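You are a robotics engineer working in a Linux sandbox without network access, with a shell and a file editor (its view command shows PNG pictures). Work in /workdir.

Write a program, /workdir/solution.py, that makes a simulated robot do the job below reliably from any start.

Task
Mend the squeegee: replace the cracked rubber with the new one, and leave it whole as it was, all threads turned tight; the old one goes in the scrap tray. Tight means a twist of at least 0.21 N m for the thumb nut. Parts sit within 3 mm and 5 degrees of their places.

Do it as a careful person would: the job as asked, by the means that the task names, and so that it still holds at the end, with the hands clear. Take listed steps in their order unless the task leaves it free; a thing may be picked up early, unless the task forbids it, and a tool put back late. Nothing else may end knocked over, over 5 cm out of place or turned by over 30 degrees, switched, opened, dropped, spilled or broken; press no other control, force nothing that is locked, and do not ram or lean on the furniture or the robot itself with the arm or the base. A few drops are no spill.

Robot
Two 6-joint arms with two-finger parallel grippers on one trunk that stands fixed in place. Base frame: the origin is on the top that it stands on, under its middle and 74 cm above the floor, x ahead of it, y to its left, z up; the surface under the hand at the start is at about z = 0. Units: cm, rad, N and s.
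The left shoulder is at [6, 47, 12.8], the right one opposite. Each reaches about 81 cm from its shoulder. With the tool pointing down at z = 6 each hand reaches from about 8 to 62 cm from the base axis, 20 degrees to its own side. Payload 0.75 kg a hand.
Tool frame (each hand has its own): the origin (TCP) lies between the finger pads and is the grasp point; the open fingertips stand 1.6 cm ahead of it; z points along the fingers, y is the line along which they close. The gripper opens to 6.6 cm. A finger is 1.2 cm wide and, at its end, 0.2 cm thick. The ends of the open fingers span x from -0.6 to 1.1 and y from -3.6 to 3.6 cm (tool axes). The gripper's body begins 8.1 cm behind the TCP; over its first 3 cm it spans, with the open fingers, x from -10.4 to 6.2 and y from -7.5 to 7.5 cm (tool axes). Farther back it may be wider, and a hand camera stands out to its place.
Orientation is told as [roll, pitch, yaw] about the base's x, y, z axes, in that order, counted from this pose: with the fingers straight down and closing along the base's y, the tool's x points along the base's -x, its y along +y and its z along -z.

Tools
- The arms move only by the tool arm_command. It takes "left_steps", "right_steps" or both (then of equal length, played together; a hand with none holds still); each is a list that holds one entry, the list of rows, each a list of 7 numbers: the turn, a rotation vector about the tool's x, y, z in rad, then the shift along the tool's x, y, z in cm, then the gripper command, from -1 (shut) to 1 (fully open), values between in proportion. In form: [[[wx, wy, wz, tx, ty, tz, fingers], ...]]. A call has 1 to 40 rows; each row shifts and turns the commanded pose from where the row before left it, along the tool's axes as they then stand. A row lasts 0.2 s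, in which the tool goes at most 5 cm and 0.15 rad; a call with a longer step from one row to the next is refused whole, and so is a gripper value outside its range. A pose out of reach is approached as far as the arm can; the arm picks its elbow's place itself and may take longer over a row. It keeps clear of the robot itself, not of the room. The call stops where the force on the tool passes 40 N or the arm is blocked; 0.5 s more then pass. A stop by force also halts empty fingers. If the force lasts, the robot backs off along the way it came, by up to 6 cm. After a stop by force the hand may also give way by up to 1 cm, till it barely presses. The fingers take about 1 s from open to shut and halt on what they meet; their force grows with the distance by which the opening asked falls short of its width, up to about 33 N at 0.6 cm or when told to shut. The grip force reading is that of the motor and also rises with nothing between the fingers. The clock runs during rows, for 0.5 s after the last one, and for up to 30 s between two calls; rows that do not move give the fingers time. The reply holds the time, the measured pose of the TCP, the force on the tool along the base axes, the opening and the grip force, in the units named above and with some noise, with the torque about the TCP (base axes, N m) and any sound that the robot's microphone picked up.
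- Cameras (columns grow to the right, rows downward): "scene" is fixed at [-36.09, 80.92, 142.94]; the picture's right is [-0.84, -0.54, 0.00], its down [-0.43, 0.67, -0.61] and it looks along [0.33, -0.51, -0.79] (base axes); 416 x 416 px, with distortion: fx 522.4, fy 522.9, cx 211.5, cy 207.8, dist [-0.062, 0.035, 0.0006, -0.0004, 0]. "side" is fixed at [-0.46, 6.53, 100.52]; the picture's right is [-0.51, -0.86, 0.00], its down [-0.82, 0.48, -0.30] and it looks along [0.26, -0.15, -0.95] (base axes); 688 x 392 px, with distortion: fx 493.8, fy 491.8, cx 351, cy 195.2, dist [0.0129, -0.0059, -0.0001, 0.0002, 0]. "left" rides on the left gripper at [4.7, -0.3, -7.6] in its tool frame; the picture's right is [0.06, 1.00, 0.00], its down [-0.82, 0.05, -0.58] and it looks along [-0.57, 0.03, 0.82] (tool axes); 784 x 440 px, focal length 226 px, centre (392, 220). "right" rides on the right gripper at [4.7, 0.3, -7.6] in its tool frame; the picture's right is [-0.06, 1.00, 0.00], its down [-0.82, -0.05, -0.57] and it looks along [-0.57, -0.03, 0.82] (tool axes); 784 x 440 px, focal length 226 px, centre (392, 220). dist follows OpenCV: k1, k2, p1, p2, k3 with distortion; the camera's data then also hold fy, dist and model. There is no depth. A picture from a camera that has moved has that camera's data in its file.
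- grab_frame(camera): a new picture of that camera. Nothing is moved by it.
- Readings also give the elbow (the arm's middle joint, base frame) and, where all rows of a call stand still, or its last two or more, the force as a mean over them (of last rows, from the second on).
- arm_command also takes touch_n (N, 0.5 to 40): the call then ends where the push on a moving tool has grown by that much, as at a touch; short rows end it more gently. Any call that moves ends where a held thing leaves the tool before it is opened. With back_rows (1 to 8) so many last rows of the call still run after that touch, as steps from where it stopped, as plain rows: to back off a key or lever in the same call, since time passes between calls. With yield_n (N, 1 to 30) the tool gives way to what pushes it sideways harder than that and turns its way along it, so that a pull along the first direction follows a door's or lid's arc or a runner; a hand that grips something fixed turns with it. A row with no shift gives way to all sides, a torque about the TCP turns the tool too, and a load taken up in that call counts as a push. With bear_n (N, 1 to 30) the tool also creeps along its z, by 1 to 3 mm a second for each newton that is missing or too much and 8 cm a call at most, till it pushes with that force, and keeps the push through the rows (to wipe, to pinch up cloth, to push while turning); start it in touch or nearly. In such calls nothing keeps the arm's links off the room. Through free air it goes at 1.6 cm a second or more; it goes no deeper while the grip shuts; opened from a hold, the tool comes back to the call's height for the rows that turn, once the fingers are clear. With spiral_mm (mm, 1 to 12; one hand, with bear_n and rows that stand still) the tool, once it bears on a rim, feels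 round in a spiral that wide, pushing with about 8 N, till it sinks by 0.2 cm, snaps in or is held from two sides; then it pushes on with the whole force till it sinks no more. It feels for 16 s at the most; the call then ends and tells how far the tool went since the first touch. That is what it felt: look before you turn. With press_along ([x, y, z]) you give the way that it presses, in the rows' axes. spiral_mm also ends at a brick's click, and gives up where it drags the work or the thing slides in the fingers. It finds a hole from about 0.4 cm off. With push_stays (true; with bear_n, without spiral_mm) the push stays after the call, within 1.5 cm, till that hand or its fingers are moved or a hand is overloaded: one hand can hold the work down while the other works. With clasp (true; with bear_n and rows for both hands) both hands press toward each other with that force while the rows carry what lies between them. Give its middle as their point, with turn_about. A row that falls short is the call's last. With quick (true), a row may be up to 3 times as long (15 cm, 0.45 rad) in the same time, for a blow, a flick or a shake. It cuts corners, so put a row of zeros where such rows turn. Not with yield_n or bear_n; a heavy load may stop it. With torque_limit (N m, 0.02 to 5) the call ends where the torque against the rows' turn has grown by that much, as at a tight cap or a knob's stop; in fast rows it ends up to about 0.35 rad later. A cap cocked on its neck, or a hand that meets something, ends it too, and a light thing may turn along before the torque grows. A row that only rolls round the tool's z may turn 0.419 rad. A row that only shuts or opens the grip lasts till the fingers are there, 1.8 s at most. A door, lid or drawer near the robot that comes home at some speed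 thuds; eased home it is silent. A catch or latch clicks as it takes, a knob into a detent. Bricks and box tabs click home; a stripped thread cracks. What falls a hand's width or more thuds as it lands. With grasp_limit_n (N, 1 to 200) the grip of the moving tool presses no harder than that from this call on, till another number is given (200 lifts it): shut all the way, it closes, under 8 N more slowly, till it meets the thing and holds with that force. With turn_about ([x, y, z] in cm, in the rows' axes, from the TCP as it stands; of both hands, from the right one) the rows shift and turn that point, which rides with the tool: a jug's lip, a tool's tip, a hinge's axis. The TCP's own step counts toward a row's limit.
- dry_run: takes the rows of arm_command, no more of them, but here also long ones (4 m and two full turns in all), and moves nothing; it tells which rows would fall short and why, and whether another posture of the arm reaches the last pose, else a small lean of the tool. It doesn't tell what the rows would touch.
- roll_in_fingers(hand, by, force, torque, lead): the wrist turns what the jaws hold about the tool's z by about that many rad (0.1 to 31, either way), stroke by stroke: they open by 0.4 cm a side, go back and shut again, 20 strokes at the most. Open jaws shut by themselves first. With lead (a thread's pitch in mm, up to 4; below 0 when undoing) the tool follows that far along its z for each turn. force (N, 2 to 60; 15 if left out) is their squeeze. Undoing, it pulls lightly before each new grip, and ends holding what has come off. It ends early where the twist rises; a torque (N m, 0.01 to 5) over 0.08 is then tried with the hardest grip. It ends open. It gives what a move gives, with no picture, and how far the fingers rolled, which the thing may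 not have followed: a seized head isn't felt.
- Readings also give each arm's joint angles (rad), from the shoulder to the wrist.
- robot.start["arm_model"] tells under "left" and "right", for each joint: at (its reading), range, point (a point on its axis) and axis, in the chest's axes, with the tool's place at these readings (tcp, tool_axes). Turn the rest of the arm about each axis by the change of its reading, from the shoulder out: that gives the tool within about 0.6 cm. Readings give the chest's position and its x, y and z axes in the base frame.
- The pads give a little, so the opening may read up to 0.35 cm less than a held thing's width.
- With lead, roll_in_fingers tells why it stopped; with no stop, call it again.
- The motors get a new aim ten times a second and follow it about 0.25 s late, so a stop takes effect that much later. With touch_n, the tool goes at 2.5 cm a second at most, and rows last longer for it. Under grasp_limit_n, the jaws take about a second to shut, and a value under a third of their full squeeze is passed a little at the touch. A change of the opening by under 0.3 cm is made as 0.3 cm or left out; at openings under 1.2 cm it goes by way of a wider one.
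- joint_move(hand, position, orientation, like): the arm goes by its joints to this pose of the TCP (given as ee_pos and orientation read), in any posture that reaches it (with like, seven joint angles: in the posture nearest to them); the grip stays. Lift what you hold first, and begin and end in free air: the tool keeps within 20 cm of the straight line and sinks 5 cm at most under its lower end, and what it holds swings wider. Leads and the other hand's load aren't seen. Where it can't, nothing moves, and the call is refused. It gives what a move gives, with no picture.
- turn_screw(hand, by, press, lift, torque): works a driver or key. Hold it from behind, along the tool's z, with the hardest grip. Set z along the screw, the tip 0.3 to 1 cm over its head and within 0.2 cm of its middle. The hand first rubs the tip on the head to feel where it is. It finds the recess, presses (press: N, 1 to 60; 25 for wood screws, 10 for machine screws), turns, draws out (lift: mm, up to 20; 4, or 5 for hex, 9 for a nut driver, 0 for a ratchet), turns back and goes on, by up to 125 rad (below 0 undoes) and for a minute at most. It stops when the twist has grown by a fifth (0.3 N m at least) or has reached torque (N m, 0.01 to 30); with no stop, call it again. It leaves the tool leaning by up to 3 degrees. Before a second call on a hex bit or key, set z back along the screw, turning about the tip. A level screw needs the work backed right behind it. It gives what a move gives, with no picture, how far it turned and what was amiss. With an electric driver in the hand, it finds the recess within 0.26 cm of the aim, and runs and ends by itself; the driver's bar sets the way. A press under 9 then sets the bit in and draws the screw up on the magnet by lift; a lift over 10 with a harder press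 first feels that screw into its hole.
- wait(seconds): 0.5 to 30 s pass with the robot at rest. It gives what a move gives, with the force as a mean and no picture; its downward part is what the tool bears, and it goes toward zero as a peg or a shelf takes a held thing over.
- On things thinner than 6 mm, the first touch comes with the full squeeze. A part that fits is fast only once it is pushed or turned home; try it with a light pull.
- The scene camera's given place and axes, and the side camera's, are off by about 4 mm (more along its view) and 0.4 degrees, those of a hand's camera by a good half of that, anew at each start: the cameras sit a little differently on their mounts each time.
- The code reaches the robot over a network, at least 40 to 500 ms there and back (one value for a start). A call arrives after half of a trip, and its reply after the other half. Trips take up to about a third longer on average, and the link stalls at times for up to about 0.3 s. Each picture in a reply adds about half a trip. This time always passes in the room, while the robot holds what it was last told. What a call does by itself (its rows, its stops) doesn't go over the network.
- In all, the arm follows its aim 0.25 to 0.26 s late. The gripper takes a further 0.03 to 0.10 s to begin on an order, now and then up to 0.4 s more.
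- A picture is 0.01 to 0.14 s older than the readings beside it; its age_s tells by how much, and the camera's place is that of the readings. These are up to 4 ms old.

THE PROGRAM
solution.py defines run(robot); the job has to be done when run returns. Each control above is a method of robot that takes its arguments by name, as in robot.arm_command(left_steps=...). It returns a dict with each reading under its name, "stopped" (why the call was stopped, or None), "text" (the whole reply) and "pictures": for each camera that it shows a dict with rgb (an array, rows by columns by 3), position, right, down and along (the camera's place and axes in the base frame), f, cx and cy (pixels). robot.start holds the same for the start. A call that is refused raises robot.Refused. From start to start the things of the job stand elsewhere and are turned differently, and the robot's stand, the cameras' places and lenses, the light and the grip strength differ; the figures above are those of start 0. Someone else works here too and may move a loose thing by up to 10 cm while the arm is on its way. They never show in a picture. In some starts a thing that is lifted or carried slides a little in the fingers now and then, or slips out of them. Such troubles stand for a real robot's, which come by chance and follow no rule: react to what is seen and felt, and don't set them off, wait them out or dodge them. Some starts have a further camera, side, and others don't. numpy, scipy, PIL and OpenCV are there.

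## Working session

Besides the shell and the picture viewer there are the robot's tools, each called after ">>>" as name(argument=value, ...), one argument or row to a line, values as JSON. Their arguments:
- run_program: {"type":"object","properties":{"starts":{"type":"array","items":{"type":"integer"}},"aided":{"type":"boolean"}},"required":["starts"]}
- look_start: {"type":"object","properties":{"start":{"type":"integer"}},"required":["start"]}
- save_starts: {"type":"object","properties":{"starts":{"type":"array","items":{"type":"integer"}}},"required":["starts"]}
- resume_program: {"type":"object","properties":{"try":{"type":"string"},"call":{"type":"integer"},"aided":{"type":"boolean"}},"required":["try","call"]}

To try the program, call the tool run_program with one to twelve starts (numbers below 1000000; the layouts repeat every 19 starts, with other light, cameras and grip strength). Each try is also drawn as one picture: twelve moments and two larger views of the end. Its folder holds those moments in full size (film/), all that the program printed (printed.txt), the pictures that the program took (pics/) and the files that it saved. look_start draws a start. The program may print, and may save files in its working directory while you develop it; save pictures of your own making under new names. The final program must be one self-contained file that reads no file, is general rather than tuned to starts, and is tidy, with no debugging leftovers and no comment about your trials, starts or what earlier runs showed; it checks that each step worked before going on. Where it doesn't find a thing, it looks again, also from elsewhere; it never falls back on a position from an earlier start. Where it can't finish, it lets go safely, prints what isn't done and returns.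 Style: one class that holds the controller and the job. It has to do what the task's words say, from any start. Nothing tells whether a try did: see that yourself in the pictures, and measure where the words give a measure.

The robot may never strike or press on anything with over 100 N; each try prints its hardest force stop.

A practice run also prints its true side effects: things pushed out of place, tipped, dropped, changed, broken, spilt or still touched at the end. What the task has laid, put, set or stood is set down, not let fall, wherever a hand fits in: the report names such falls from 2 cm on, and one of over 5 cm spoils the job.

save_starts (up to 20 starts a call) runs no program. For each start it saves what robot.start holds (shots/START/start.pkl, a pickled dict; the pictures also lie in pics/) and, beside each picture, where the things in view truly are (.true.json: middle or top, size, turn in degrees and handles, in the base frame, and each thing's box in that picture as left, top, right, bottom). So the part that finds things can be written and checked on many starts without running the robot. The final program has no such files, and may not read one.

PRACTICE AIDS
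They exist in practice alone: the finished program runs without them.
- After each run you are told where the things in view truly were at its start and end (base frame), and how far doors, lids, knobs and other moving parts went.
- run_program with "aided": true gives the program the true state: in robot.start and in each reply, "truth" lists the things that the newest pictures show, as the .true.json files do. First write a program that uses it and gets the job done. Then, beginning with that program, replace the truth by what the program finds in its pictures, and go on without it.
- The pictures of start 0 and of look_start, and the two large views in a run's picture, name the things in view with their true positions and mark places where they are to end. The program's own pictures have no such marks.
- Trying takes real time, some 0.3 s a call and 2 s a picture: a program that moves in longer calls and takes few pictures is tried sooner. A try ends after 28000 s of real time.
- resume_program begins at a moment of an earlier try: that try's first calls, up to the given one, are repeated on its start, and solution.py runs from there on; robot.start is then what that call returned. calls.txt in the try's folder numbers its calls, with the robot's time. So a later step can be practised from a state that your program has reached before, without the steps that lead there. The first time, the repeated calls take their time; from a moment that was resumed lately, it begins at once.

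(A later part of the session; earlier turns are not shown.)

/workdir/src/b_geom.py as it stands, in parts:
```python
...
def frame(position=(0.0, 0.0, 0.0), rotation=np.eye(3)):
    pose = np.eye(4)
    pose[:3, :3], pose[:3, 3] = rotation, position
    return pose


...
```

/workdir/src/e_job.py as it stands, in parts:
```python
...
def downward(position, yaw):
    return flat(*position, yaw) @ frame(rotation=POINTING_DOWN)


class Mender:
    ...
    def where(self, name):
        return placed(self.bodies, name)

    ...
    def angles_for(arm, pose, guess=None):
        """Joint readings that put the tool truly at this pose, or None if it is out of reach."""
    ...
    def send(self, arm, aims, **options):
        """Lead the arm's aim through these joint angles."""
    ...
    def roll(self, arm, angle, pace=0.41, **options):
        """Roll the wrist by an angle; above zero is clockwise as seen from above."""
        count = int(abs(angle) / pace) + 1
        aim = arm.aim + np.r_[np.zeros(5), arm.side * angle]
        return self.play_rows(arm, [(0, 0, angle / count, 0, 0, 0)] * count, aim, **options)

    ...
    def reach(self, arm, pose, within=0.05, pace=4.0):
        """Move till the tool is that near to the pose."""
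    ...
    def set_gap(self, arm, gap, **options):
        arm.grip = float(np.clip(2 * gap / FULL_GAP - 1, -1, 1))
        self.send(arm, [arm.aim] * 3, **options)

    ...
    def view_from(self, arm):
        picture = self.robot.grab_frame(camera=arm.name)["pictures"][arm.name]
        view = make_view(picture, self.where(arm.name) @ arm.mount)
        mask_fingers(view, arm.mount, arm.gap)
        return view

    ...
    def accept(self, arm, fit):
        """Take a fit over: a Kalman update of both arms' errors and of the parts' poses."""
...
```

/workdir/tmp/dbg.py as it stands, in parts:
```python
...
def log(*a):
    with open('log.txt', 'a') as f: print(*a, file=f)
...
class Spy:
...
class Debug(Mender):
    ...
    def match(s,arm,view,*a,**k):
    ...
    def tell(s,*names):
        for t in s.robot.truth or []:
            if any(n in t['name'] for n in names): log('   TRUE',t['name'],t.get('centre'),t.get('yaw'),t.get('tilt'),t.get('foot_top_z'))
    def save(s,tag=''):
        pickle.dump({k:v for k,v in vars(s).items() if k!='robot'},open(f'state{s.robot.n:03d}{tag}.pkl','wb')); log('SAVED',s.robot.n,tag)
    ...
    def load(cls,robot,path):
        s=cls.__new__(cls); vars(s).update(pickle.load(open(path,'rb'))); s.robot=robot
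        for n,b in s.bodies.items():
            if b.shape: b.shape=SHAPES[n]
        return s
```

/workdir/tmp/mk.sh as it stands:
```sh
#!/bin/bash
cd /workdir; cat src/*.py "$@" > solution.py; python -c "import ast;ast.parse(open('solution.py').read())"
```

```bash
cd /workdir/runs/; ls; grep -v -e 'old handle' -e 'strip handle' -e 'nut0 handle' -e grab -e 'move to' -e '3.3\] -1' 008*/log.txt | cut -c1-230 | head -120
```

```text
002_start0
003_start0
003_start12
003_start16
003_start2
003_start5
003_start9
004_start0
004_start12
005_start0
006_start0
006_start12
007_start0
008_start0
#120 t=271.8 arm_command right 40 {} pos [23.95, -12.95, 4.93] q6 -2.602 F [0.0, 1.5, 1.2] T [-0.06, 0.04, -0.04] gap 3.74 0.1   []
#121 t=273.7 arm_command right 5 {} pos [24.01, -13.1, 4.94] q6 -2.887 F [-1.6, -1.0, -2.5] T [-0.18, -0.01, 0.02] gap 3.74 0.0   []
#122 t=275.7 arm_command right 5 {} pos [24.14, -12.88, 5.06] q6 -2.885 F [4.0, 7.8, -1.1] T [-0.16, 0.14, -0.01] gap 3.74 0.0   []
#123 t=277.5 arm_command right 5 {} pos [23.98, -13.04, 4.92] q6 -2.883 F [-1.9, -1.0, -0.8] T [-0.15, 0.05, -0.03] gap 3.74 0.1   []
#124 t=279.4 arm_command right 5 {} pos [24.04, -12.98, 5.06] q6 -2.88 F [0.1, 1.4, -1.0] T [-0.05, 0.0, -0.02] gap 3.74 0.0   []
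   fit001 {'handle': '28/29', 'old': '49/72', 'strip': '58/60', 'nut1': '67/71'} toolstep [ 0.028  0.01  -0.023  0.002  0.001 -0.   ]
        handle None [25.82, -8.25, 0.0, -0.01, 0.0, -109.05]
        nut1 handle [5.0, 0.01, 3.29, -0.02, 0.17, -0.01]
   TRUE thumb nut [23.5, -11.9, 4.1] 24.0 0 [3.3, 4.8]
#126 t=282.2 arm_command right 3 {'grasp_limit_n': 15} pos [24.07, -12.93, 5.08] q6 -2.883 F [0.2, 2.1, 0.2] T [-0.04, 0.12, -0.01] gap 2.55 12.6   []
#127 t=284.4 arm_command right 7 {} pos [24.04, -12.94, 7.63] q6 -2.878 F [-1.5, -0.9, -2.2] T [-0.06, -0.05, 0.02] gap 2.55 12.4   []
   fit002 {'handle': '37/37', 'old': '26/48', 'strip': '62/65', 'nut1': '34/49'} toolstep [-0.039 -0.001  0.025  0.     0.    -0.   ]
        handle None [25.84, -8.22, 0.0, -0.01, -0.0, -109.16]
        nut1 right [-0.13, -0.02, 1.89, -179.44, -0.56, 153.96]
   TRUE thumb nut [23.5, -12.1, 6.7] 22.0 0 [5.9, 7.4]
#129 t=286.9 arm_command right 5 {} pos [24.23, -12.66, 6.97] q6 -2.88 F [0.1, 0.4, -2.1] T [0.21, -0.05, -0.03] gap 2.55 12.9   []
#130 t=288.8 arm_command right 5 {} pos [24.14, -12.79, 6.86] q6 -2.883 F [2.1, 4.5, -0.8] T [0.0, -0.08, 0.03] gap 2.55 11.9   []
#131 t=290.6 arm_command right 5 {} pos [24.14, -12.82, 6.78] q6 -2.882 F [-1.1, -2.8, -1.9] T [0.23, -0.05, -0.04] gap 2.55 12.3   []
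#132 t=292.4 arm_command right 5 {} pos [24.09, -12.84, 6.74] q6 -2.882 F [-1.5, -1.6, -3.5] T [0.23, -0.1, -0.01] gap 2.55 12.6   []
   fit003 {'handle': '34/34', 'old': '32/52', 'strip': '53/53', 'nut1': '30/48'} toolstep [-0.002 -0.001  0.003  0.     0.     0.   ]
        handle None [25.84, -8.22, 0.0, -0.01, -0.0, -109.08]
        nut1 right [-0.15, -0.02, 1.91, -179.37, -0.26, 153.97]
   TRUE thumb nut [23.5, -11.9, 5.8] 23.0 0 [5.0, 6.5]
NUT in handle [5.02, 0.01, 4.92, 0.77, 0.22, 0.25]
#134 t=294.9 arm_command right 5 {} pos [24.11, -12.93, 6.36] q6 -2.885 F [0.1, -1.8, -2.5] T [0.12, 0.01, -0.02] gap 2.55 12.0   []
#135 t=296.9 arm_command right 5 {} pos [24.01, -12.85, 6.3] q6 -2.885 F [-1.0, -2.6, -1.6] T [-0.01, -0.02, 0.02] gap 2.55 12.5   []
#136 t=298.8 arm_command right 5 {} pos [24.16, -12.7, 6.38] q6 -2.876 F [2.1, 4.1, 0.5] T [-0.21, 0.03, 0.01] gap 2.55 12.7   []
#137 t=300.6 arm_command right 5 {} pos [24.11, -12.77, 6.35] q6 -2.887 F [-1.0, -2.7, -1.8] T [0.2, -0.04, -0.02] gap 2.55 12.9   []
   fit004 {'handle': '33/33', 'old': '34/57', 'strip': '55/55', 'nut1': '39/49'} toolstep [ 0.002  0.001  0.001 -0.     0.    -0.   ]
        handle None [25.84, -8.22, 0.0, -0.01, -0.0, -109.12]
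        nut1 right [-0.12, -0.02, 1.88, -178.53, -0.2, 153.97]
   TRUE thumb nut [23.5, -11.9, 5.4] 23.0 0 [4.6, 6.1]
NUT in handle [4.92, 0.02, 4.55, 1.44, 0.33, 0.39]
#139 t=303.1 arm_command right 5 {} pos [24.08, -12.79, 6.36] q6 -2.873 F [3.3, 6.1, 1.3] T [-0.18, 0.18, -0.02] gap 2.55 12.9   []
#140 t=304.9 arm_command right 5 {} pos [24.02, -12.93, 6.2] q6 -2.878 F [-0.5, 1.0, -0.9] T [-0.03, -0.05, 0.02] gap 2.55 12.0   []
#141 t=306.8 arm_command right 5 {} pos [23.98, -12.91, 6.25] q6 -2.883 F [-3.0, -3.1, -4.0] T [0.14, -0.18, 0.03] gap 2.55 12.8   []
#142 t=308.6 arm_command right 5 {} pos [24.03, -12.93, 6.28] q6 -2.883 F [-3.4, -5.9, -3.9] T [0.24, -0.04, -0.03] gap 2.55 12.3   []
#143 t=310.5 arm_command right 5 {} pos [24.09, -12.82, 6.32] q6 -2.883 F [-0.2, -2.4, -3.0] T [0.25, -0.06, -0.02] gap 2.55 12.6   []
   fit005 {'handle': '33/33', 'old': '35/57', 'strip': '54/54', 'nut1': '40/49'} toolstep [-0.004 -0.002  0.008  0.    -0.     0.   ]
        handle None [25.85, -8.22, 0.0, -0.01, -0.0, -109.11]
        nut1 right [-0.11, -0.02, 1.87, -178.7, -0.39, 153.96]
   TRUE thumb nut [23.5, -11.9, 5.3] 23.0 0 [4.6, 6.1]
NUT in handle [4.97, 0.01, 4.53, 1.33, 0.51, 0.23]
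SAVED 144 
#145 t=313.8 arm_command right 9 {} pos [24.08, -12.83, 5.11] q6 -2.883 F [-0.5, -0.9, -1.4] T [0.22, -0.07, -0.06] gap 2.55 12.4   []
   fit006 {'handle': '30/30', 'old': '43/66', 'strip': '51/51', 'nut1': '38/48'} toolstep [-0.001  0.001 -0.015  0.     0.001 -0.   ]
        handle None [25.85, -8.22, 0.0, -0.01, -0.0, -109.18]
        nut1 right [-0.12, -0.01, 1.74, -179.75, 3.0, 154.01]
   TRUE thumb nut [23.5, -11.9, 4.2] 23.0 5 [3.3, 5.1]
NUT in handle [4.98, 0.02, 3.47, 0.18, -3.0, 0.17]
SAVED 146 
#147 t=316.1 arm_command right 3 {} pos [24.09, -12.84, 4.99] q6 -2.882 F [-0.4, -0.3, 11.4] T [-0.02, -0.05, -0.01] gap 2.55 12.6   []
#148 t=320.1 arm_command right 14 {'torque_limit': 0.1} pos [24.09, -12.76, 4.85] q6 2.805 F [0.1, -2.5, 7.9] T [-0.2, 0.03, -0.04] gap 2.55 12.0   []
#149 t=321.3 arm_command right 2 {} pos [24.09, -12.76, 4.84] q6 2.812 F [-1.1, -1.9, -0.9] T [0.24, -0.08, -0.12] gap 2.55 12.6   []
#150 t=323.0 arm_command right 3 {} pos [24.03, -12.73, 4.82] q6 2.8 F [0.5, 1.6, 0.1] T [-0.19, 0.01, -0.02] gap 3.85 0.0   []
#151 t=326.7 arm_command right 14 {} pos [24.1, -12.75, 4.87] q6 -2.834 F [-0.3, -1.3, -0.9] T [-0.02, 0.08, 0.02] gap 3.85 0.0   []
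   fit007 {'handle': '28/28', 'old': '52/74', 'strip': '58/59', 'nut1': '69/71'} toolstep [-0.032 -0.008 -0.027 -0.    -0.002 -0.001]
        handle None [25.87, -8.23, 0.0, -0.01, 0.0, -109.59]
        nut1 handle [5.0, -0.0, 3.21, 0.01, 0.02, 0.0]
   TRUE thumb nut [23.5, -11.9, 4.0] 57.0 0 [3.2, 4.7]
SAVED 152 
#153 t=329.1 arm_command right 5 {} pos [24.01, -12.91, 5.0] q6 -2.882 F [-0.7, -2.0, -1.8] T [0.14, -0.02, -0.03] gap 3.85 0.0   []
#154 t=331.6 arm_command right 3 {'grasp_limit_n': 12} pos [23.97, -12.94, 5.03] q6 -2.88 F [-1.0, -3.7, 0.8] T [0.22, -0.08, -0.05] gap 2.69 9.9   []
#155 t=333.5 arm_command right 3 {} pos [24.02, -12.87, 4.9] q6 -2.875 F [-0.4, -2.0, 7.4] T [-0.1, 0.1, -0.05] gap 2.62 9.9   []
#156 t=337.2 arm_command right 14 {'torque_limit': 0.1} pos [24.02, -12.98, 4.63] q6 2.808 F [-0.5, -1.6, 6.2] T [0.13, -0.05, 0.02] gap 2.55 10.0   []
#157 t=338.4 arm_command right 2 {} pos [24.02, -12.97, 4.62] q6 2.813 F [-1.4, -0.7, 0.5] T [0.26, -0.07, -0.05] gap 2.55 9.9   []
#158 t=340.1 arm_command right 3 {} pos [24.07, -13.03, 4.62] q6 2.81 F [2.4, 3.7, 0.1] T [-0.13, 0.14, -0.03] gap 3.85 0.1   []
#159 t=343.7 arm_command right 14 {} pos [24.04, -13.02, 4.65] q6 -2.834 F [-0.1, -1.3, -0.5] T [-0.01, 0.09, -0.06] gap 3.85 0.0   []
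   fit008 {'handle': '27/28', 'old': '49/73', 'strip': '59/61', 'nut1': '69/71'} toolstep [-0.009 -0.001 -0.032 -0.001 -0.002  0.001]
        handle None [25.81, -8.3, 0.0, -0.01, 0.0, -109.46]
        nut1 handle [5.0, -0.0, 3.11, 0.02, 0.03, 0.0]
   TRUE thumb nut [23.5, -12.0, 3.9] 101.0 0 [3.1, 4.6]
SAVED 160 
#161 t=346.2 arm_command right 5 {} pos [24.03, -12.88, 4.88] q6 -2.882 F [2.8, 6.5, 0.0] T [-0.24, 0.04, 0.04] gap 3.85 0.1   []
#162 t=348.4 arm_command right 3 {'grasp_limit_n': 12} pos [24.02, -12.93, 4.86] q6 -2.878 F [2.8, 5.4, 3.2] T [-0.3, 0.04, 0.05] gap 2.69 9.7   []
#163 t=350.6 arm_command right 3 {} pos [24.1, -12.86, 4.64] q6 -2.876 F [-0.4, -1.7, 5.5] T [0.08, -0.14, -0.01] gap 2.59 9.5   []
#164 t=355.9 arm_command right 14 {'torque_limit': 0.1} pos [24.02, -12.89, 4.5] q6 2.815 F [-1.1, -1.9, 4.4] T [-0.01, 0.0, 0.07] gap 2.55 10.0   []
#165 t=357.2 arm_command right 2 {} pos [24.01, -12.89, 4.5] q6 2.82 F [1.1, 1.1, 0.6] T [0.18, -0.04, -0.05] gap 2.55 9.6   []
#166 t=358.8 arm_command right 3 {} pos [23.98, -12.93, 4.51] q6 2.82 F [0.5, 0.5, -1.0] T [0.22, -0.11, -0.05] gap 3.85 0.1   []
#167 t=362.5 arm_command right 14 {} pos [23.98, -12.89, 4.53] q6 -2.841 F [2.7, 5.9, -0.5] T [-0.18, 0.1, 0.02] gap 3.85 0.0   []
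   fit009 {'handle': '27/28', 'old': '49/72', 'strip': '54/58', 'nut1': '70/71'} toolstep [-0.01  -0.008  0.003  0.001 -0.002  0.   ]
        handle None [25.76, -8.36, 0.0, -0.01, 0.0, -109.39]
        nut1 handle [5.01, -0.01, 3.0, 0.03, 0.05, 0.0]
   TRUE thumb nut [23.4, -12.0, 3.8] 145.0 0 [3.0, 4.5]
SAVED 168 
#169 t=365.0 arm_command right 5 {} pos [23.86, -13.06, 4.88] q6 -2.873 F [-2.0, -1.8, -2.5] T [0.22, -0.08, 0.01] gap 3.85 0.0   []
#170 t=367.3 arm_command right 3 {'grasp_limit_n': 12} pos [23.87, -13.06, 4.89] q6 -2.871 F [1.9, 2.8, -0.5] T [-0.14, 0.26, -0.03] gap 2.69 9.8   []
#171 t=369.3 arm_command right 3 {} pos [23.91, -13.02, 4.74] q6 -2.869 F [-0.1, -2.0, 8.2] T [-0.07, 0.09, -0.02] gap 2.69 9.4   []
#172 t=374.2 arm_command right 14 {'torque_limit': 0.1} pos [23.9, -13.13, 4.5] q6 2.815 F [1.4, 0.0, 6.1] T [0.07, -0.11, 0.04] gap 2.55 9.8   []
#173 t=375.4 arm_command right 2 {} pos [23.89, -13.13, 4.5] q6 2.824 F [0.6, 0.2, -0.1] T [0.28, -0.12, 0.0] gap 2.55 9.6   []
#174 t=377.1 arm_command right 3 {} pos [23.82, -13.12, 4.49] q6 2.813 F [2.2, 3.8, -1.1] T [0.0, -0.04, 0.01] gap 3.85 0.1   []
#175 t=380.7 arm_command right 14 {} pos [23.86, -13.11, 4.49] q6 -2.836 F [1.8, 4.4, 0.1] T [-0.25, 0.03, 0.06] gap 3.85 0.0   []
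   fit010 {'handle': '28/28', 'old': '48/72', 'strip': '57/58', 'nut1': '66/71'} toolstep [ 0.011  0.014 -0.009  0.001 -0.002  0.   ]
        handle None [25.72, -8.46, 0.0, -0.01, 0.0, -109.77]
        nut1 handle [5.01, -0.01, 2.9, 0.05, 0.07, 0.0]
   TRUE thumb nut [23.3, -12.1, 3.7] -169.0 0 [2.9, 4.4]
SAVED 176 
#177 t=383.2 arm_command right 5 {} pos [23.71, -13.2, 4.56] q6 -2.873 F [1.1, 3.2, -1.1] T [-0.16, 0.03, 0.03] gap 3.85 0.0   []
#178 t=385.1 arm_command right 5 {} pos [23.92, -13.04, 4.76] q6 -2.875 F [0.1, -0.6, -1.9] T [0.21, -0.05, 0.04] gap 3.85 0.1   []
#179 t=387.4 arm_command right 3 {'grasp_limit_n': 12} pos [23.9, -13.05, 4.77] q6 -2.876 F [0.8, -0.2, 0.8] T [0.03, -0.16, 0.02] gap 2.69 9.6   []
#180 t=389.4 arm_command right 3 {} pos [23.98, -13.01, 4.6] q6 -2.876 F [0.2, 0.3, 8.5] T [-0.18, 0.11, -0.03] gap 2.62 9.2   []
#181 t=393.1 arm_command right 14 {'torque_limit': 0.1} pos [23.89, -13.02, 4.4] q6 2.806 F [-1.5, -1.9, 3.6] T [-0.06, 0.0, 0.02] gap 2.55 9.8   []
#182 t=394.3 arm_command right 2 {} pos [23.88, -13.02, 4.39] q6 2.805 F [1.5, 6.6, -0.5] T [-0.24, -0.09, -0.01] gap 2.55 10.0   []
#183 t=395.9 arm_command right 3 {} pos [23.92, -13.11, 4.34] q6 2.806 F [4.1, 5.9, 0.0] T [-0.16, 0.16, -0.03] gap 3.85 0.1   []
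#184 t=399.6 arm_command right 14 {} pos [23.92, -13.12, 4.38] q6 -2.838 F [-0.9, -2.5, -1.4] T [0.13, 0.01, -0.02] gap 3.85 0.1   []
   fit011 {'handle': '44/45', 'old': '50/73', 'strip': '55/58', 'nut1': '58/71'} toolstep [ 0.004 -0.006 -0.012  0.001 -0.001  0.001]
        handle None [25.68, -8.5, 0.0, -0.01, 0.0, -109.7]
        nut1 handle [5.01, -0.01, 2.77, 0.05, 0.1, 0.0]
   TRUE thumb nut [23.3, -12.1, 3.5] -123.0 0 [2.8, 4.3]
SAVED 185 
#186 t=402.0 arm_command right 5 {} pos [23.84, -13.15, 4.62] q6 -2.885 F [3.4, 7.0, 0.3] T [-0.2, 0.07, 0.04] gap 3.85 0.0   []
#187 t=404.3 arm_command right 3 {'grasp_limit_n': 12} pos [23.75, -13.26, 4.62] q6 -2.882 F [1.8, 2.2, 1.9] T [-0.14, 0.28, -0.06] gap 2.69 10.0   []
#188 t=406.2 arm_command right 3 {} pos [23.8, -13.23, 4.32] q6 -2.88 F [0.6, -0.1, 5.6] T [-0.05, 0.04, -0.01] gap 2.55 9.6   []
#189 t=411.3 arm_command right 14 {'torque_limit': 0.1} pos [23.84, -13.39, 4.2] q6 1.974 F [0.0, -0.3, 0.4] T [-0.06, 0.26, -0.2] gap 2.55 10.2 STOP stopped in row 13 (right hand): the torque grew by the amount asked; the command
#190 t=412.5 arm_command right 2 {} pos [23.84, -13.39, 4.21] q6 1.963 F [0.8, 0.4, -0.2] T [-0.01, 0.13, -0.16] gap 2.55 9.9   []
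#191 t=414.3 arm_command right 3 {} pos [23.87, -13.37, 4.22] q6 1.958 F [0.5, 0.9, -0.1] T [0.03, 0.03, -0.05] gap 3.85 0.0   []
#192 t=417.5 arm_command right 12 {} pos [23.88, -13.4, 4.22] q6 -2.843 F [0.4, -0.3, 0.6] T [-0.06, 0.12, -0.05] gap 3.85 0.1   []
   fit012 {'handle': '44/45', 'old': '49/72', 'strip': '55/59', 'nut1': '60/67'} toolstep [ 0.041  0.001  0.002  0.001 -0.001  0.001]
        handle None [25.56, -8.68, 0.0, -0.0, 0.0, -109.83]
        nut1 handle [5.01, -0.01, 2.68, 0.05, 0.12, 0.0]
```

```bash
cd /workdir; grep STOP runs/008*/log.txt | cut -c150-; cat > tmp/x5.py <<'EOF'

class Exp(Debug):
    def look(s,arm,*a):
        v=s.view_from(arm); f=s.match(arm,v,*a); s.accept(arm,f); s.tell('nut','strip'); return f
    def yaw_for_roll(s,arm,p,roll):
        return np.arctan2(*(p-arm.chain.points[0])[1::-1])-roll
    def press(s,arm,depth):
        goal=s.angles_for(arm,frame((0,0,-depth))@s.where(arm.name),arm.angles)
        d=goal-arm.angles
        s.send(arm,[goal+np.sign(d)*arm.play*(abs(d)>.1*abs(d).max())]*3)
def run(robot):
    s=Exp.load(Spy(robot),'/workdir/runs/008_start0/state185.pkl'); s.robot.n=185
    R=s.arms['right']
    y0=s.yaw_for_roll(R,s.where('nut1')[:3,3],-2.85)
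    for i in range(3):
        s.reach(R,downward(s.where('nut1')[:3,3]+(0,0,2.1),y0),0.15)
        s.set_gap(R,0,grasp_limit_n=200)
        s.press(R,0.4)
        st=s.roll(R,5.7,torque_limit=0.12)
        if st: break
        s.send(R,[R.angles]*2)
        s.set_gap(R,3.8)
        s.roll(R,-2.85-R.angles[5])
        s.look(R); s.save()
    s.robot.grab_frame(camera='scene'); s.tell('nut','strip')
    s.press(R,0.4)
    s.roll(R,-0.6)
    for i in range(26):
        s.roll(R,0.06); log('   lag',(R.aim-R.angles)[5].round(3))
        if i%3==2: s.robot.grab_frame(camera='scene'); s.tell('nut','strip')
EOF
tmp/mk.sh tmp/dbg.py tmp/x5.py
```

```text
 stopped in row 13 (right hand): the torque grew by the amount asked; the commanded pose is now the measured one ['stopped in row 13 (right hand): the torque grew by the amount asked; the commanded pose is now the measured one']
```

>>> resume_program(
  try="008_start0",
  call=185,
  aided=true,
)

```text
start 0: the program ran to its end; ended at 461 s after 49 calls; force stops 0; side effects: sq strip is still touched; sq nut1 is still touched; picture: runs/009_start0/film.png
truly, at the start (base frame, cm): squeegee handle middle [28.7, -7.6, 2.2], turned -112.0 degrees; new rubber middle [24.9, -29.3, 0.5], turned -131.0 degrees; clamp strip middle [25.7, -6.5, 2.2], turned -112.0 degrees; thumb nut middle [27.5, -1.8, 3.3], turned -112.0 degrees; thumb nut middle [23.8, -11.1, 3.3], turned -112.0 degrees; cracked rubber middle [24.4, -5.9, 1.4], turned -112.0 degrees; scrap top [32.6, 21.9, 0.4], turned -79.0 degrees; scrap tray middle [32.6, 21.9, 1.3], turned -79.0 degrees; squeegee leaflet middle [54.8, -5.0, 13.3], turned -85.0 degrees
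truly, at the end (base frame, cm): squeegee handle middle [28.5, -8.9, 2.2], turned -115.0 degrees; new rubber middle [24.9, -29.3, 0.5], turned -131.0 degrees; clamp strip middle [25.5, -7.5, 2.2], turned -115.0 degrees; thumb nut middle [27.6, -3.0, 3.3], turned -115.0 degrees; thumb nut middle [23.4, -12.0, 3.3], turned -48.0 degrees; cracked rubber middle [24.2, -6.9, 1.3], turned -115.0 degrees; scrap top [32.6, 21.9, 0.4], turned -79.0 degrees; squeegee leaflet middle [54.8, -5.0, 13.3], turned -85.0 degrees; scrap tray middle [32.6, 21.9, 1.3], turned -79.0 degrees
```

```bash
cd /workdir/runs/; grep -v -e 'old handle' -e 'strip handle' -e 'nut0 handle' -e grab -e 'move to' -e '3.3\] -1' 009*/log.txt | cut -c1-230 | sed 's/arm_command right//' | head -120
```

```text
#186 t=401.9  5 {} pos [23.84, -13.2, 4.7] q6 -2.885 F [2.7, 5.6, -0.5] T [-0.25, 0.03, 0.03] gap 3.85 0.1   []
#187 t=403.5  3 {'grasp_limit_n': 200} pos [23.79, -13.17, 4.7] q6 -2.889 F [-0.5, 1.3, -0.3] T [-0.06, -0.18, 0.05] gap 2.62 32.9   []
#188 t=405.0  3 {} pos [23.87, -13.11, 4.62] q6 -2.887 F [0.1, -2.0, 10.9] T [-0.14, 0.07, 0.0] gap 2.52 33.2   []
#189 t=408.6  14 {'torque_limit': 0.12} pos [23.89, -13.09, 4.44] q6 2.794 F [0.1, -0.6, 4.5] T [0.03, -0.29, 0.08] gap 2.48 32.7   []
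#190 t=409.9  2 {} pos [23.88, -13.09, 4.43] q6 2.8 F [-1.1, -2.5, -0.3] T [0.28, -0.11, -0.1] gap 2.48 33.1   []
#191 t=411.6  3 {} pos [23.89, -13.07, 4.43] q6 2.791 F [0.6, 1.9, -2.2] T [0.23, -0.08, -0.05] gap 3.78 0.1   []
#192 t=415.2  14 {} pos [23.88, -13.07, 4.44] q6 -2.838 F [-1.4, -1.9, -0.9] T [-0.01, -0.04, 0.0] gap 3.78 0.1   []
   fit001 {'handle': '45/46', 'old': '48/72', 'strip': '57/59', 'nut1': '63/71'} toolstep [-0.003  0.001 -0.018  0.    -0.001  0.001]
        handle None [25.66, -8.5, 0.0, -0.01, 0.0, -109.65]
        nut1 handle [5.01, -0.01, 2.65, 0.04, 0.12, 0.0]
   TRUE clamp strip [25.0, -7.4, 2.2] -109.0 0 [1.8, 2.6]
   TRUE thumb nut [23.3, -12.2, 3.4] -79.0 0 [2.7, 4.2]
SAVED 193 
#194 t=417.9  5 {} pos [23.78, -13.2, 4.56] q6 -2.89 F [1.2, 2.9, -0.2] T [-0.21, 0.09, 0.01] gap 3.78 0.0   []
#195 t=419.7  3 {'grasp_limit_n': 200} pos [23.77, -13.16, 4.58] q6 -2.892 F [-0.2, 1.0, 0.5] T [-0.05, -0.22, 0.03] gap 2.62 32.9   []
#196 t=421.1  3 {} pos [23.77, -13.16, 4.57] q6 -2.892 F [-0.1, 1.0, 17.6] T [-0.31, -0.06, 0.01] gap 2.62 32.7   []
#197 t=425.8  14 {'torque_limit': 0.12} pos [23.86, -13.04, 4.36] q6 2.611 F [0.7, 0.6, 2.0] T [0.01, 0.03, -0.22] gap 2.48 33.0 STOP stopped in row 14 (right hand): the torque grew by the amount asked; the comman
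   TRUE clamp strip [25.4, -7.6, 2.2] -114.0 0 [1.8, 2.6]
   TRUE thumb nut [23.3, -12.1, 3.3] -22.0 0 [2.6, 4.1]
#199 t=427.8  3 {} pos [23.88, -13.04, 4.35] q6 2.592 F [-0.2, -1.2, 19.4] T [-0.19, 0.22, -0.13] gap 2.48 32.3   []
#200 t=429.1  2 {} pos [23.89, -13.03, 4.34] q6 1.993 F [-1.5, -2.3, 14.7] T [-0.09, 0.19, -0.04] gap 2.48 32.8   []
#201 t=430.1  1 {} pos [23.89, -13.02, 4.34] q6 2.033 F [-0.6, -0.1, 20.4] T [-0.26, 0.13, 0.06] gap 2.48 32.9   []
   lag 0.038
#202 t=431.1  1 {} pos [23.89, -13.02, 4.34] q6 2.098 F [-0.4, -3.7, 15.2] T [-0.16, 0.28, 0.01] gap 2.48 32.9   []
   lag 0.033
#203 t=432.2  1 {} pos [23.89, -13.01, 4.33] q6 2.155 F [-0.2, 0.3, 19.6] T [-0.29, 0.16, 0.07] gap 2.48 33.4   []
   lag 0.036
   TRUE clamp strip [25.4, -7.5, 2.2] -114.0 0 [1.8, 2.6]
   TRUE thumb nut [23.3, -12.1, 3.3] 3.0 0 [2.6, 4.1]
#205 t=433.7  1 {} pos [23.9, -13.0, 4.32] q6 2.208 F [-3.1, -5.5, 13.9] T [0.03, -0.1, 0.06] gap 2.48 32.8   []
   lag 0.043
#206 t=434.8  1 {} pos [23.9, -13.0, 4.31] q6 2.276 F [-0.9, -3.6, 14.0] T [-0.03, 0.15, 0.04] gap 2.48 32.7   []
   lag 0.035
#207 t=435.8  1 {} pos [23.9, -13.0, 4.31] q6 2.337 F [-1.3, -6.2, 11.8] T [0.27, -0.12, 0.03] gap 2.48 33.0   []
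   lag 0.034
   TRUE clamp strip [25.4, -7.5, 2.2] -114.0 0 [1.8, 2.6]
   TRUE thumb nut [23.3, -12.1, 3.3] -7.0 0 [2.6, 4.1]
#209 t=437.3  1 {} pos [23.9, -12.99, 4.31] q6 2.402 F [0.0, -3.2, 13.6] T [-0.06, 0.3, 0.01] gap 2.48 32.8   []
   lag 0.029
#210 t=438.4  1 {} pos [23.9, -12.99, 4.31] q6 2.449 F [-3.6, -4.8, 12.0] T [0.09, -0.24, 0.1] gap 2.48 33.0   []
   lag 0.042
#211 t=439.4  1 {} pos [23.89, -12.99, 4.32] q6 2.515 F [-1.1, -2.9, 13.3] T [-0.04, 0.2, 0.01] gap 2.48 32.5   []
   lag 0.036
   TRUE clamp strip [25.4, -7.5, 2.2] -114.0 0 [1.8, 2.6]
#213 t=441.0  1 {} pos [23.89, -12.98, 4.31] q6 2.567 F [-0.2, 1.4, 18.0] T [-0.25, 0.04, 0.11] gap 2.48 32.5   []
   lag 0.044
#214 t=442.1  1 {} pos [23.89, -12.98, 4.31] q6 2.634 F [-0.4, -1.3, 14.3] T [-0.05, 0.1, 0.04] gap 2.48 32.7   []
   lag 0.037
#215 t=443.1  1 {} pos [23.89, -12.98, 4.31] q6 2.695 F [0.1, -1.2, 13.9] T [-0.03, 0.21, 0.06] gap 2.48 32.5   []
   lag 0.036
   TRUE clamp strip [25.4, -7.5, 2.2] -114.0 0 [1.8, 2.6]
   TRUE thumb nut [23.3, -12.0, 3.3] -27.0 0 [2.6, 4.1]
#217 t=444.7  1 {} pos [23.9, -12.97, 4.31] q6 2.751 F [-1.9, -2.8, 10.2] T [0.33, -0.18, 0.09] gap 2.48 33.0   []
   lag 0.04
#218 t=445.8  1 {} pos [23.9, -12.97, 4.31] q6 2.81 F [-2.8, -3.5, 11.0] T [0.26, -0.18, 0.13] gap 2.48 32.6   []
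   lag 0.041
#219 t=446.9  1 {} pos [23.9, -12.97, 4.31] q6 2.862 F [-2.4, -4.2, 10.3] T [0.24, -0.14, 0.14] gap 2.48 32.9   []
   lag 0.049
   TRUE clamp strip [25.4, -7.5, 2.2] -114.0 0 [1.8, 2.6]
   TRUE thumb nut [23.3, -12.0, 3.3] -37.0 0 [2.6, 4.1]
#221 t=448.5  1 {} pos [23.9, -12.97, 4.3] q6 2.932 F [1.0, 0.7, 14.7] T [-0.14, 0.07, 0.13] gap 2.48 33.3   []
   lag 0.039
#222 t=449.6  1 {} pos [23.89, -12.97, 4.3] q6 2.981 F [-2.1, -4.6, 11.2] T [0.33, -0.07, 0.26] gap 2.48 33.1   []
   lag 0.05
#223 t=450.6  1 {} pos [23.89, -12.95, 4.28] q6 3.021 F [0.2, 0.8, 11.1] T [-0.23, -0.02, 0.52] gap 2.48 33.4   []
   lag 0.07
   TRUE clamp strip [25.4, -7.5, 2.2] -114.0 0 [1.8, 2.6]
   TRUE thumb nut [23.3, -12.0, 3.3] -44.0 0 [2.6, 4.1]
#225 t=452.1  1 {} pos [23.89, -12.95, 4.27] q6 3.042 F [0.3, 2.7, 13.7] T [-0.23, -0.09, 0.25] gap 2.48 32.9   []
   lag 0.109
#226 t=453.2  1 {} pos [23.89, -12.95, 4.27] q6 3.042 F [-1.0, 1.3, 12.6] T [-0.26, -0.13, 0.32] gap 2.48 32.9   []
   lag 0.169
#227 t=454.2  1 {} pos [23.88, -12.93, 4.24] q6 3.042 F [-3.1, 1.2, 11.5] T [-0.2, -0.15, 0.39] gap 2.52 33.3   []
   lag 0.229
   TRUE clamp strip [25.4, -7.5, 2.2] -114.0 0 [1.8, 2.6]
   TRUE thumb nut [23.3, -12.0, 3.3] -45.0 0 [2.6, 4.1]
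#229 t=455.8  1 {} pos [23.88, -12.93, 4.23] q6 3.042 F [-2.6, 2.3, 11.6] T [-0.3, -0.1, 0.36] gap 2.52 33.2   []
   lag 0.289
#230 t=456.8  1 {} pos [23.89, -12.93, 4.22] q6 3.04 F [-3.8, 3.0, 11.0] T [-0.36, -0.24, 0.22] gap 2.52 32.7   []
   lag 0.351
#231 t=457.9  1 {} pos [23.89, -12.93, 4.21] q6 3.044 F [-6.0, 1.4, 11.5] T [-0.12, -0.4, 0.29] gap 2.52 32.9   []
   lag 0.407
   TRUE clamp strip [25.4, -7.5, 2.2] -115.0 0 [1.8, 2.6]
   TRUE thumb nut [23.4, -12.0, 3.3] -47.0 0 [2.6, 4.1]
#233 t=459.4  1 {} pos [23.95, -12.96, 4.23] q6 3.044 F [-5.3, 3.5, 12.4] T [-0.45, -0.38, 0.29] gap 2.52 33.0   []
   lag 0.467
#234 t=460.4  1 {} pos [23.95, -12.95, 4.23] q6 3.044 F [-7.0, 2.1, 12.0] T [-0.14, -0.64, 0.28] gap 2.52 32.9   []
   lag 0.527
```

```bash
cd /workdir; ls; ls tmp runs src; wc -l src/*.py; cat src/a_head.py src/b_geom.py src/c_shapes.py
```

```text
pics
runs
shots
solution.py
src
start0
tmp
runs:
002_start0
003_start0
003_start12
003_start16
003_start2
003_start5
003_start9
004_start0
004_start12
005_start0
006_start0
006_start12
007_start0
008_start0
009_start0

src:
a_head.py
b_geom.py
c_shapes.py
d_vision.py
e_job.py

tmp:
a.py
base.py
dbg.py
fing.pkl
fingfit.py
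leaf.png
lib.py
lst.py
m1.png
m2.png
m_scene.png
m_side1.png
m_side2.png
mk.sh
mont.py
poses.pkl
refit.py
t1.py
t2.py
t3.py
t4.py
t5.py
t6.py
t7.py
t8.py
viz.py
x1.py
x2.py
x3.py
x4.py
x5.py
   12 src/a_head.py
   79 src/b_geom.py
   98 src/c_shapes.py
  273 src/d_vision.py
  212 src/e_job.py
  674 total
"""Mend the squeegee: swap its cracked rubber for the new one and turn the thumb nuts tight.

Lengths are in cm, angles in rad. Poses are 4x4 matrices. A part's frame lies in the middle of its
underside with x along its length; the handle's lies under the middle between its two studs.
"""
from collections import Counter
from types import SimpleNamespace as Record

import cv2
import numpy as np
from scipy.spatial.transform import Rotation


# ---------------------------------------------------------------- poses

def frame(position=(0.0, 0.0, 0.0), rotation=np.eye(3)):
    pose = np.eye(4)
    pose[:3, :3], pose[:3, 3] = rotation, position
    return pose


def twist(step):
    """The pose for a shift (first three numbers) and a rotation vector (last three)."""
    return frame(step[:3], Rotation.from_rotvec(step[3:]).as_matrix())


def untwist(pose):
    return np.r_[pose[:3, 3], Rotation.from_matrix(pose[:3, :3]).as_rotvec()]


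def flat(x=0.0, y=0.0, z=0.0, yaw=0.0):
    return twist(np.array([x, y, z, 0.0, 0.0, yaw]))


def inverse(pose):
    return frame(-pose[:3, :3].T @ pose[:3, 3], pose[:3, :3].T)


def carry(pose, points):
    return np.asarray(points, float) @ pose[:3, :3].T + pose[:3, 3]


def yaw_of(pose):
    return np.arctan2(pose[1, 0], pose[0, 0])


def wrap(angle, period=2 * np.pi):
    return (angle + period / 2) % period - period / 2


def unit(vectors):
    return vectors / (np.linalg.norm(vectors, axis=-1, keepdims=True) + 1e-12)


# ---------------------------------------------------------------- the arm's chain

JOINTS = [0, 1, 3, 4, 5, 6]
POINTING_DOWN = np.diag([-1.0, 1.0, -1.0])


def make_chain(model, chest):
    return Record(at=np.array(model["at"])[JOINTS], range=np.array(model["range"])[JOINTS],
                  points=carry(chest, model["point"])[JOINTS],
                  axes=unit(np.array(model["axis"])[JOINTS] @ chest[:3, :3].T),
                  tool=chest @ frame(model["tcp"], Rotation.from_matrix(np.array(model["tool_axes"]).T).as_matrix()))


def forward(chain, angles):
    """The tool's pose at these joint angles, and how each joint shifts and turns it along its own axes."""
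    pose, points, axes = np.eye(4), [], []
    turns = Rotation.from_rotvec(chain.axes * (angles - chain.at)[:, None]).as_matrix()
    for point, axis, turn in zip(chain.points, chain.axes, turns):
        points.append(carry(pose, point))
        axes.append(pose[:3, :3] @ axis)
        pose = pose @ frame(point - turn @ point, turn)
    pose = pose @ chain.tool
    return pose, np.c_[np.cross(axes, pose[:3, 3] - points) @ pose[:3, :3], np.array(axes) @ pose[:3, :3]].T


def solve(chain, pose, angles):
    """Joint angles for a tool pose, starting from the given ones, and how far they fall short."""
    weight = np.array([1, 1, 1, 20, 20, 20.0])
    for _ in range(30):
        reached, slope = forward(chain, angles)
        miss, slope = untwist(inverse(reached) @ pose) * weight, slope * weight[:, None]
        if np.linalg.norm(miss) < 1e-3:
            break
        step = np.linalg.solve(slope.T @ slope + 0.5 * np.eye(6), slope.T @ miss)
        angles = angles + step / max(1.0, abs(step).max() / 0.4)
    return angles, np.linalg.norm(miss)


# ---------------------------------------------------------------- shapes of the parts

LENGTH = 18.0
STUD_X, STUD_RADIUS, STUD_TOP = 5.0, 0.3, 4.32
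PLATE_TOP, PLATE_FRONT, RIDGE_FRONT, RIDGE_BACK, RIDGE_TOP, RIDGE_ROUND = 0.9, -1.55, 3.5, 8.05, 2.4, 0.45
RUBBER_WIDTH, RUBBER_THICK, RUBBER_HOLE_Y = 5.5, 0.9, 1.39
STRIP_WIDTH, STRIP_THICK = 2.5, 0.8
NUT_RADIUS, NUT_HEIGHT = 1.385, 1.5
HOLE_RADIUS = 0.38
TRAY_LENGTH, TRAY_WIDTH, TRAY_HEIGHT, TRAY_FLOOR = 23.0, 12.0, 2.5, 0.4
UP = np.array([0.0, 0.0, 1.0])

# Paints as stretches (from, to, width) in the plane of log(R/G) and log(B/G).
PAINTS = {
    "grey": ((0.02, -0.03), (-0.05, 0.04), 0.07),
    "green": ((-0.38, -0.22), (-1.40, -0.62), 0.12),
    "red": ((0.48, 0.00), (0.95, -0.25), 0.09),
    "brown": ((0.22, -0.17), (0.48, -0.45), 0.09),
    "brass": ((0.15, -0.62), (0.25, -1.30), 0.12),
    "blue": ((-0.16, 0.33), (-0.55, 0.68), 0.10),
}
PAINT_NAMES = list(PAINTS)


# An edge shows where it is an outline. Bright metal mirrors what is round it in its flanks, so of that
# only the lip of the top face counts, as of a hole.
OUTLINE, LIP, HOLE = range(3)


def rim(points, along, face, other, paint, radius=0.0, kind=OUTLINE):
    """Samples of an edge between two faces; a rounded edge lies `radius` outside them."""
    count = len(points)
    return dict(point=points, along=np.broadcast_to(along, (count, 3)), face=np.broadcast_to(face, (count, 3)),
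                other=np.broadcast_to(other, (count, 3)), radius=np.full(count, radius),
                paint=np.full(count, PAINT_NAMES.index(paint)), kind=np.full(count, kind))


def block(low, high, paint, radius=0.0, kind=OUTLINE):
    """A box with its edges."""
    low, high, axes = np.array(low, float), np.array(high, float), np.eye(3)
    ends, rims = (low + radius, high - radius), []
    for a, b, c in ((0, 2, 1), (1, 2, 0), (2, 0, 1))[:3 if kind == OUTLINE else 2]:
        span = ends[1][a] - ends[0][a]
        steps = np.linspace(0.15, span - 0.15, max(2, int(span / 0.3)))
        for i in (0, 1):
            for j in (0, 1):
                corner = axes[a] * ends[0][a] + axes[b] * ends[i][b] + axes[c] * ends[j][c]
                rims.append(rim(corner + steps[:, None] * axes[a], axes[a],
                                axes[b] * (2 * i - 1), axes[c] * (2 * j - 1), paint, radius, kind))
    shave = radius * 0.3
    return Record(normals=np.r_[axes, -axes], offsets=np.r_[high, -low] - shave, paint=paint, rims=rims)


def circle(count):
    angles = np.arange(count) * 2 * np.pi / count
    return np.c_[np.cos(angles), np.sin(angles), np.zeros(count)]


def peg(x, y, radius, bottom, top, paint, count):
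    """An upright metal cylinder with the lip of its top and its two flanks."""
    out, sides = circle(count), circle(12)
    axis = np.c_[np.full(6, x), np.full(6, y), np.linspace(bottom + 0.2, top - 0.15, 6)]
    rims = [rim(out * radius + (x, y, top), np.cross(UP, out), UP, out, paint, kind=LIP),
            rim(axis, UP, np.zeros(3), np.zeros(3), paint, radius),
            rim(axis, -UP, np.zeros(3), np.zeros(3), paint, radius)]
    return Record(normals=np.r_[sides, [UP, -UP]], paint=paint, rims=rims,
                  offsets=np.r_[sides @ (x, y, 0.0) + radius, top, -bottom])


def shape(solids, holes=()):
    """Solids and the round holes (x, y, z, paint) in their tops, with all edge samples in one table."""
    out = circle(20)
    rims = [edge for solid in solids for edge in solid.rims]
    rims += [rim(out * HOLE_RADIUS + hole[:3], np.cross(UP, out), UP, -out, hole[3], kind=HOLE) for hole in holes]
    return Record(solids=solids, edges={key: np.concatenate([edge[key] for edge in rims]) for key in rims[0]})


def bar(width, thick, hole_y, paint, kind=OUTLINE):
    return shape([block((-LENGTH / 2, -width / 2, 0), (LENGTH / 2, width / 2, thick), paint, kind=kind)],
                 [(x, hole_y, thick, paint) for x in (-STUD_X, STUD_X)])


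def make_shapes():
    nut = shape([peg(0, 0, NUT_RADIUS, 0, NUT_HEIGHT, "brass", 48)], [(0, 0, NUT_HEIGHT, "brass")])
    return {
        "handle": shape([block((-LENGTH / 2, PLATE_FRONT, 0), (LENGTH / 2, RIDGE_BACK - 0.3, PLATE_TOP), "brown"),
                         block((-LENGTH / 2, RIDGE_FRONT, 0), (LENGTH / 2, RIDGE_BACK, RIDGE_TOP), "brown", RIDGE_ROUND)]
                        + [peg(x, 0, STUD_RADIUS, PLATE_TOP, STUD_TOP, "grey", 16) for x in (-STUD_X, STUD_X)]),
        "old": bar(RUBBER_WIDTH, RUBBER_THICK, RUBBER_HOLE_Y, "red"),
        "new": bar(RUBBER_WIDTH, RUBBER_THICK, RUBBER_HOLE_Y, "green"),
        "strip": bar(STRIP_WIDTH, STRIP_THICK, 0.0, "grey", LIP),
        "nut0": nut,
        "nut1": nut,
        "tray": shape([block((-TRAY_LENGTH / 2, -TRAY_WIDTH / 2, 0), (TRAY_LENGTH / 2, TRAY_WIDTH / 2, TRAY_HEIGHT),
                             "blue", 0.2)]),
    }
```

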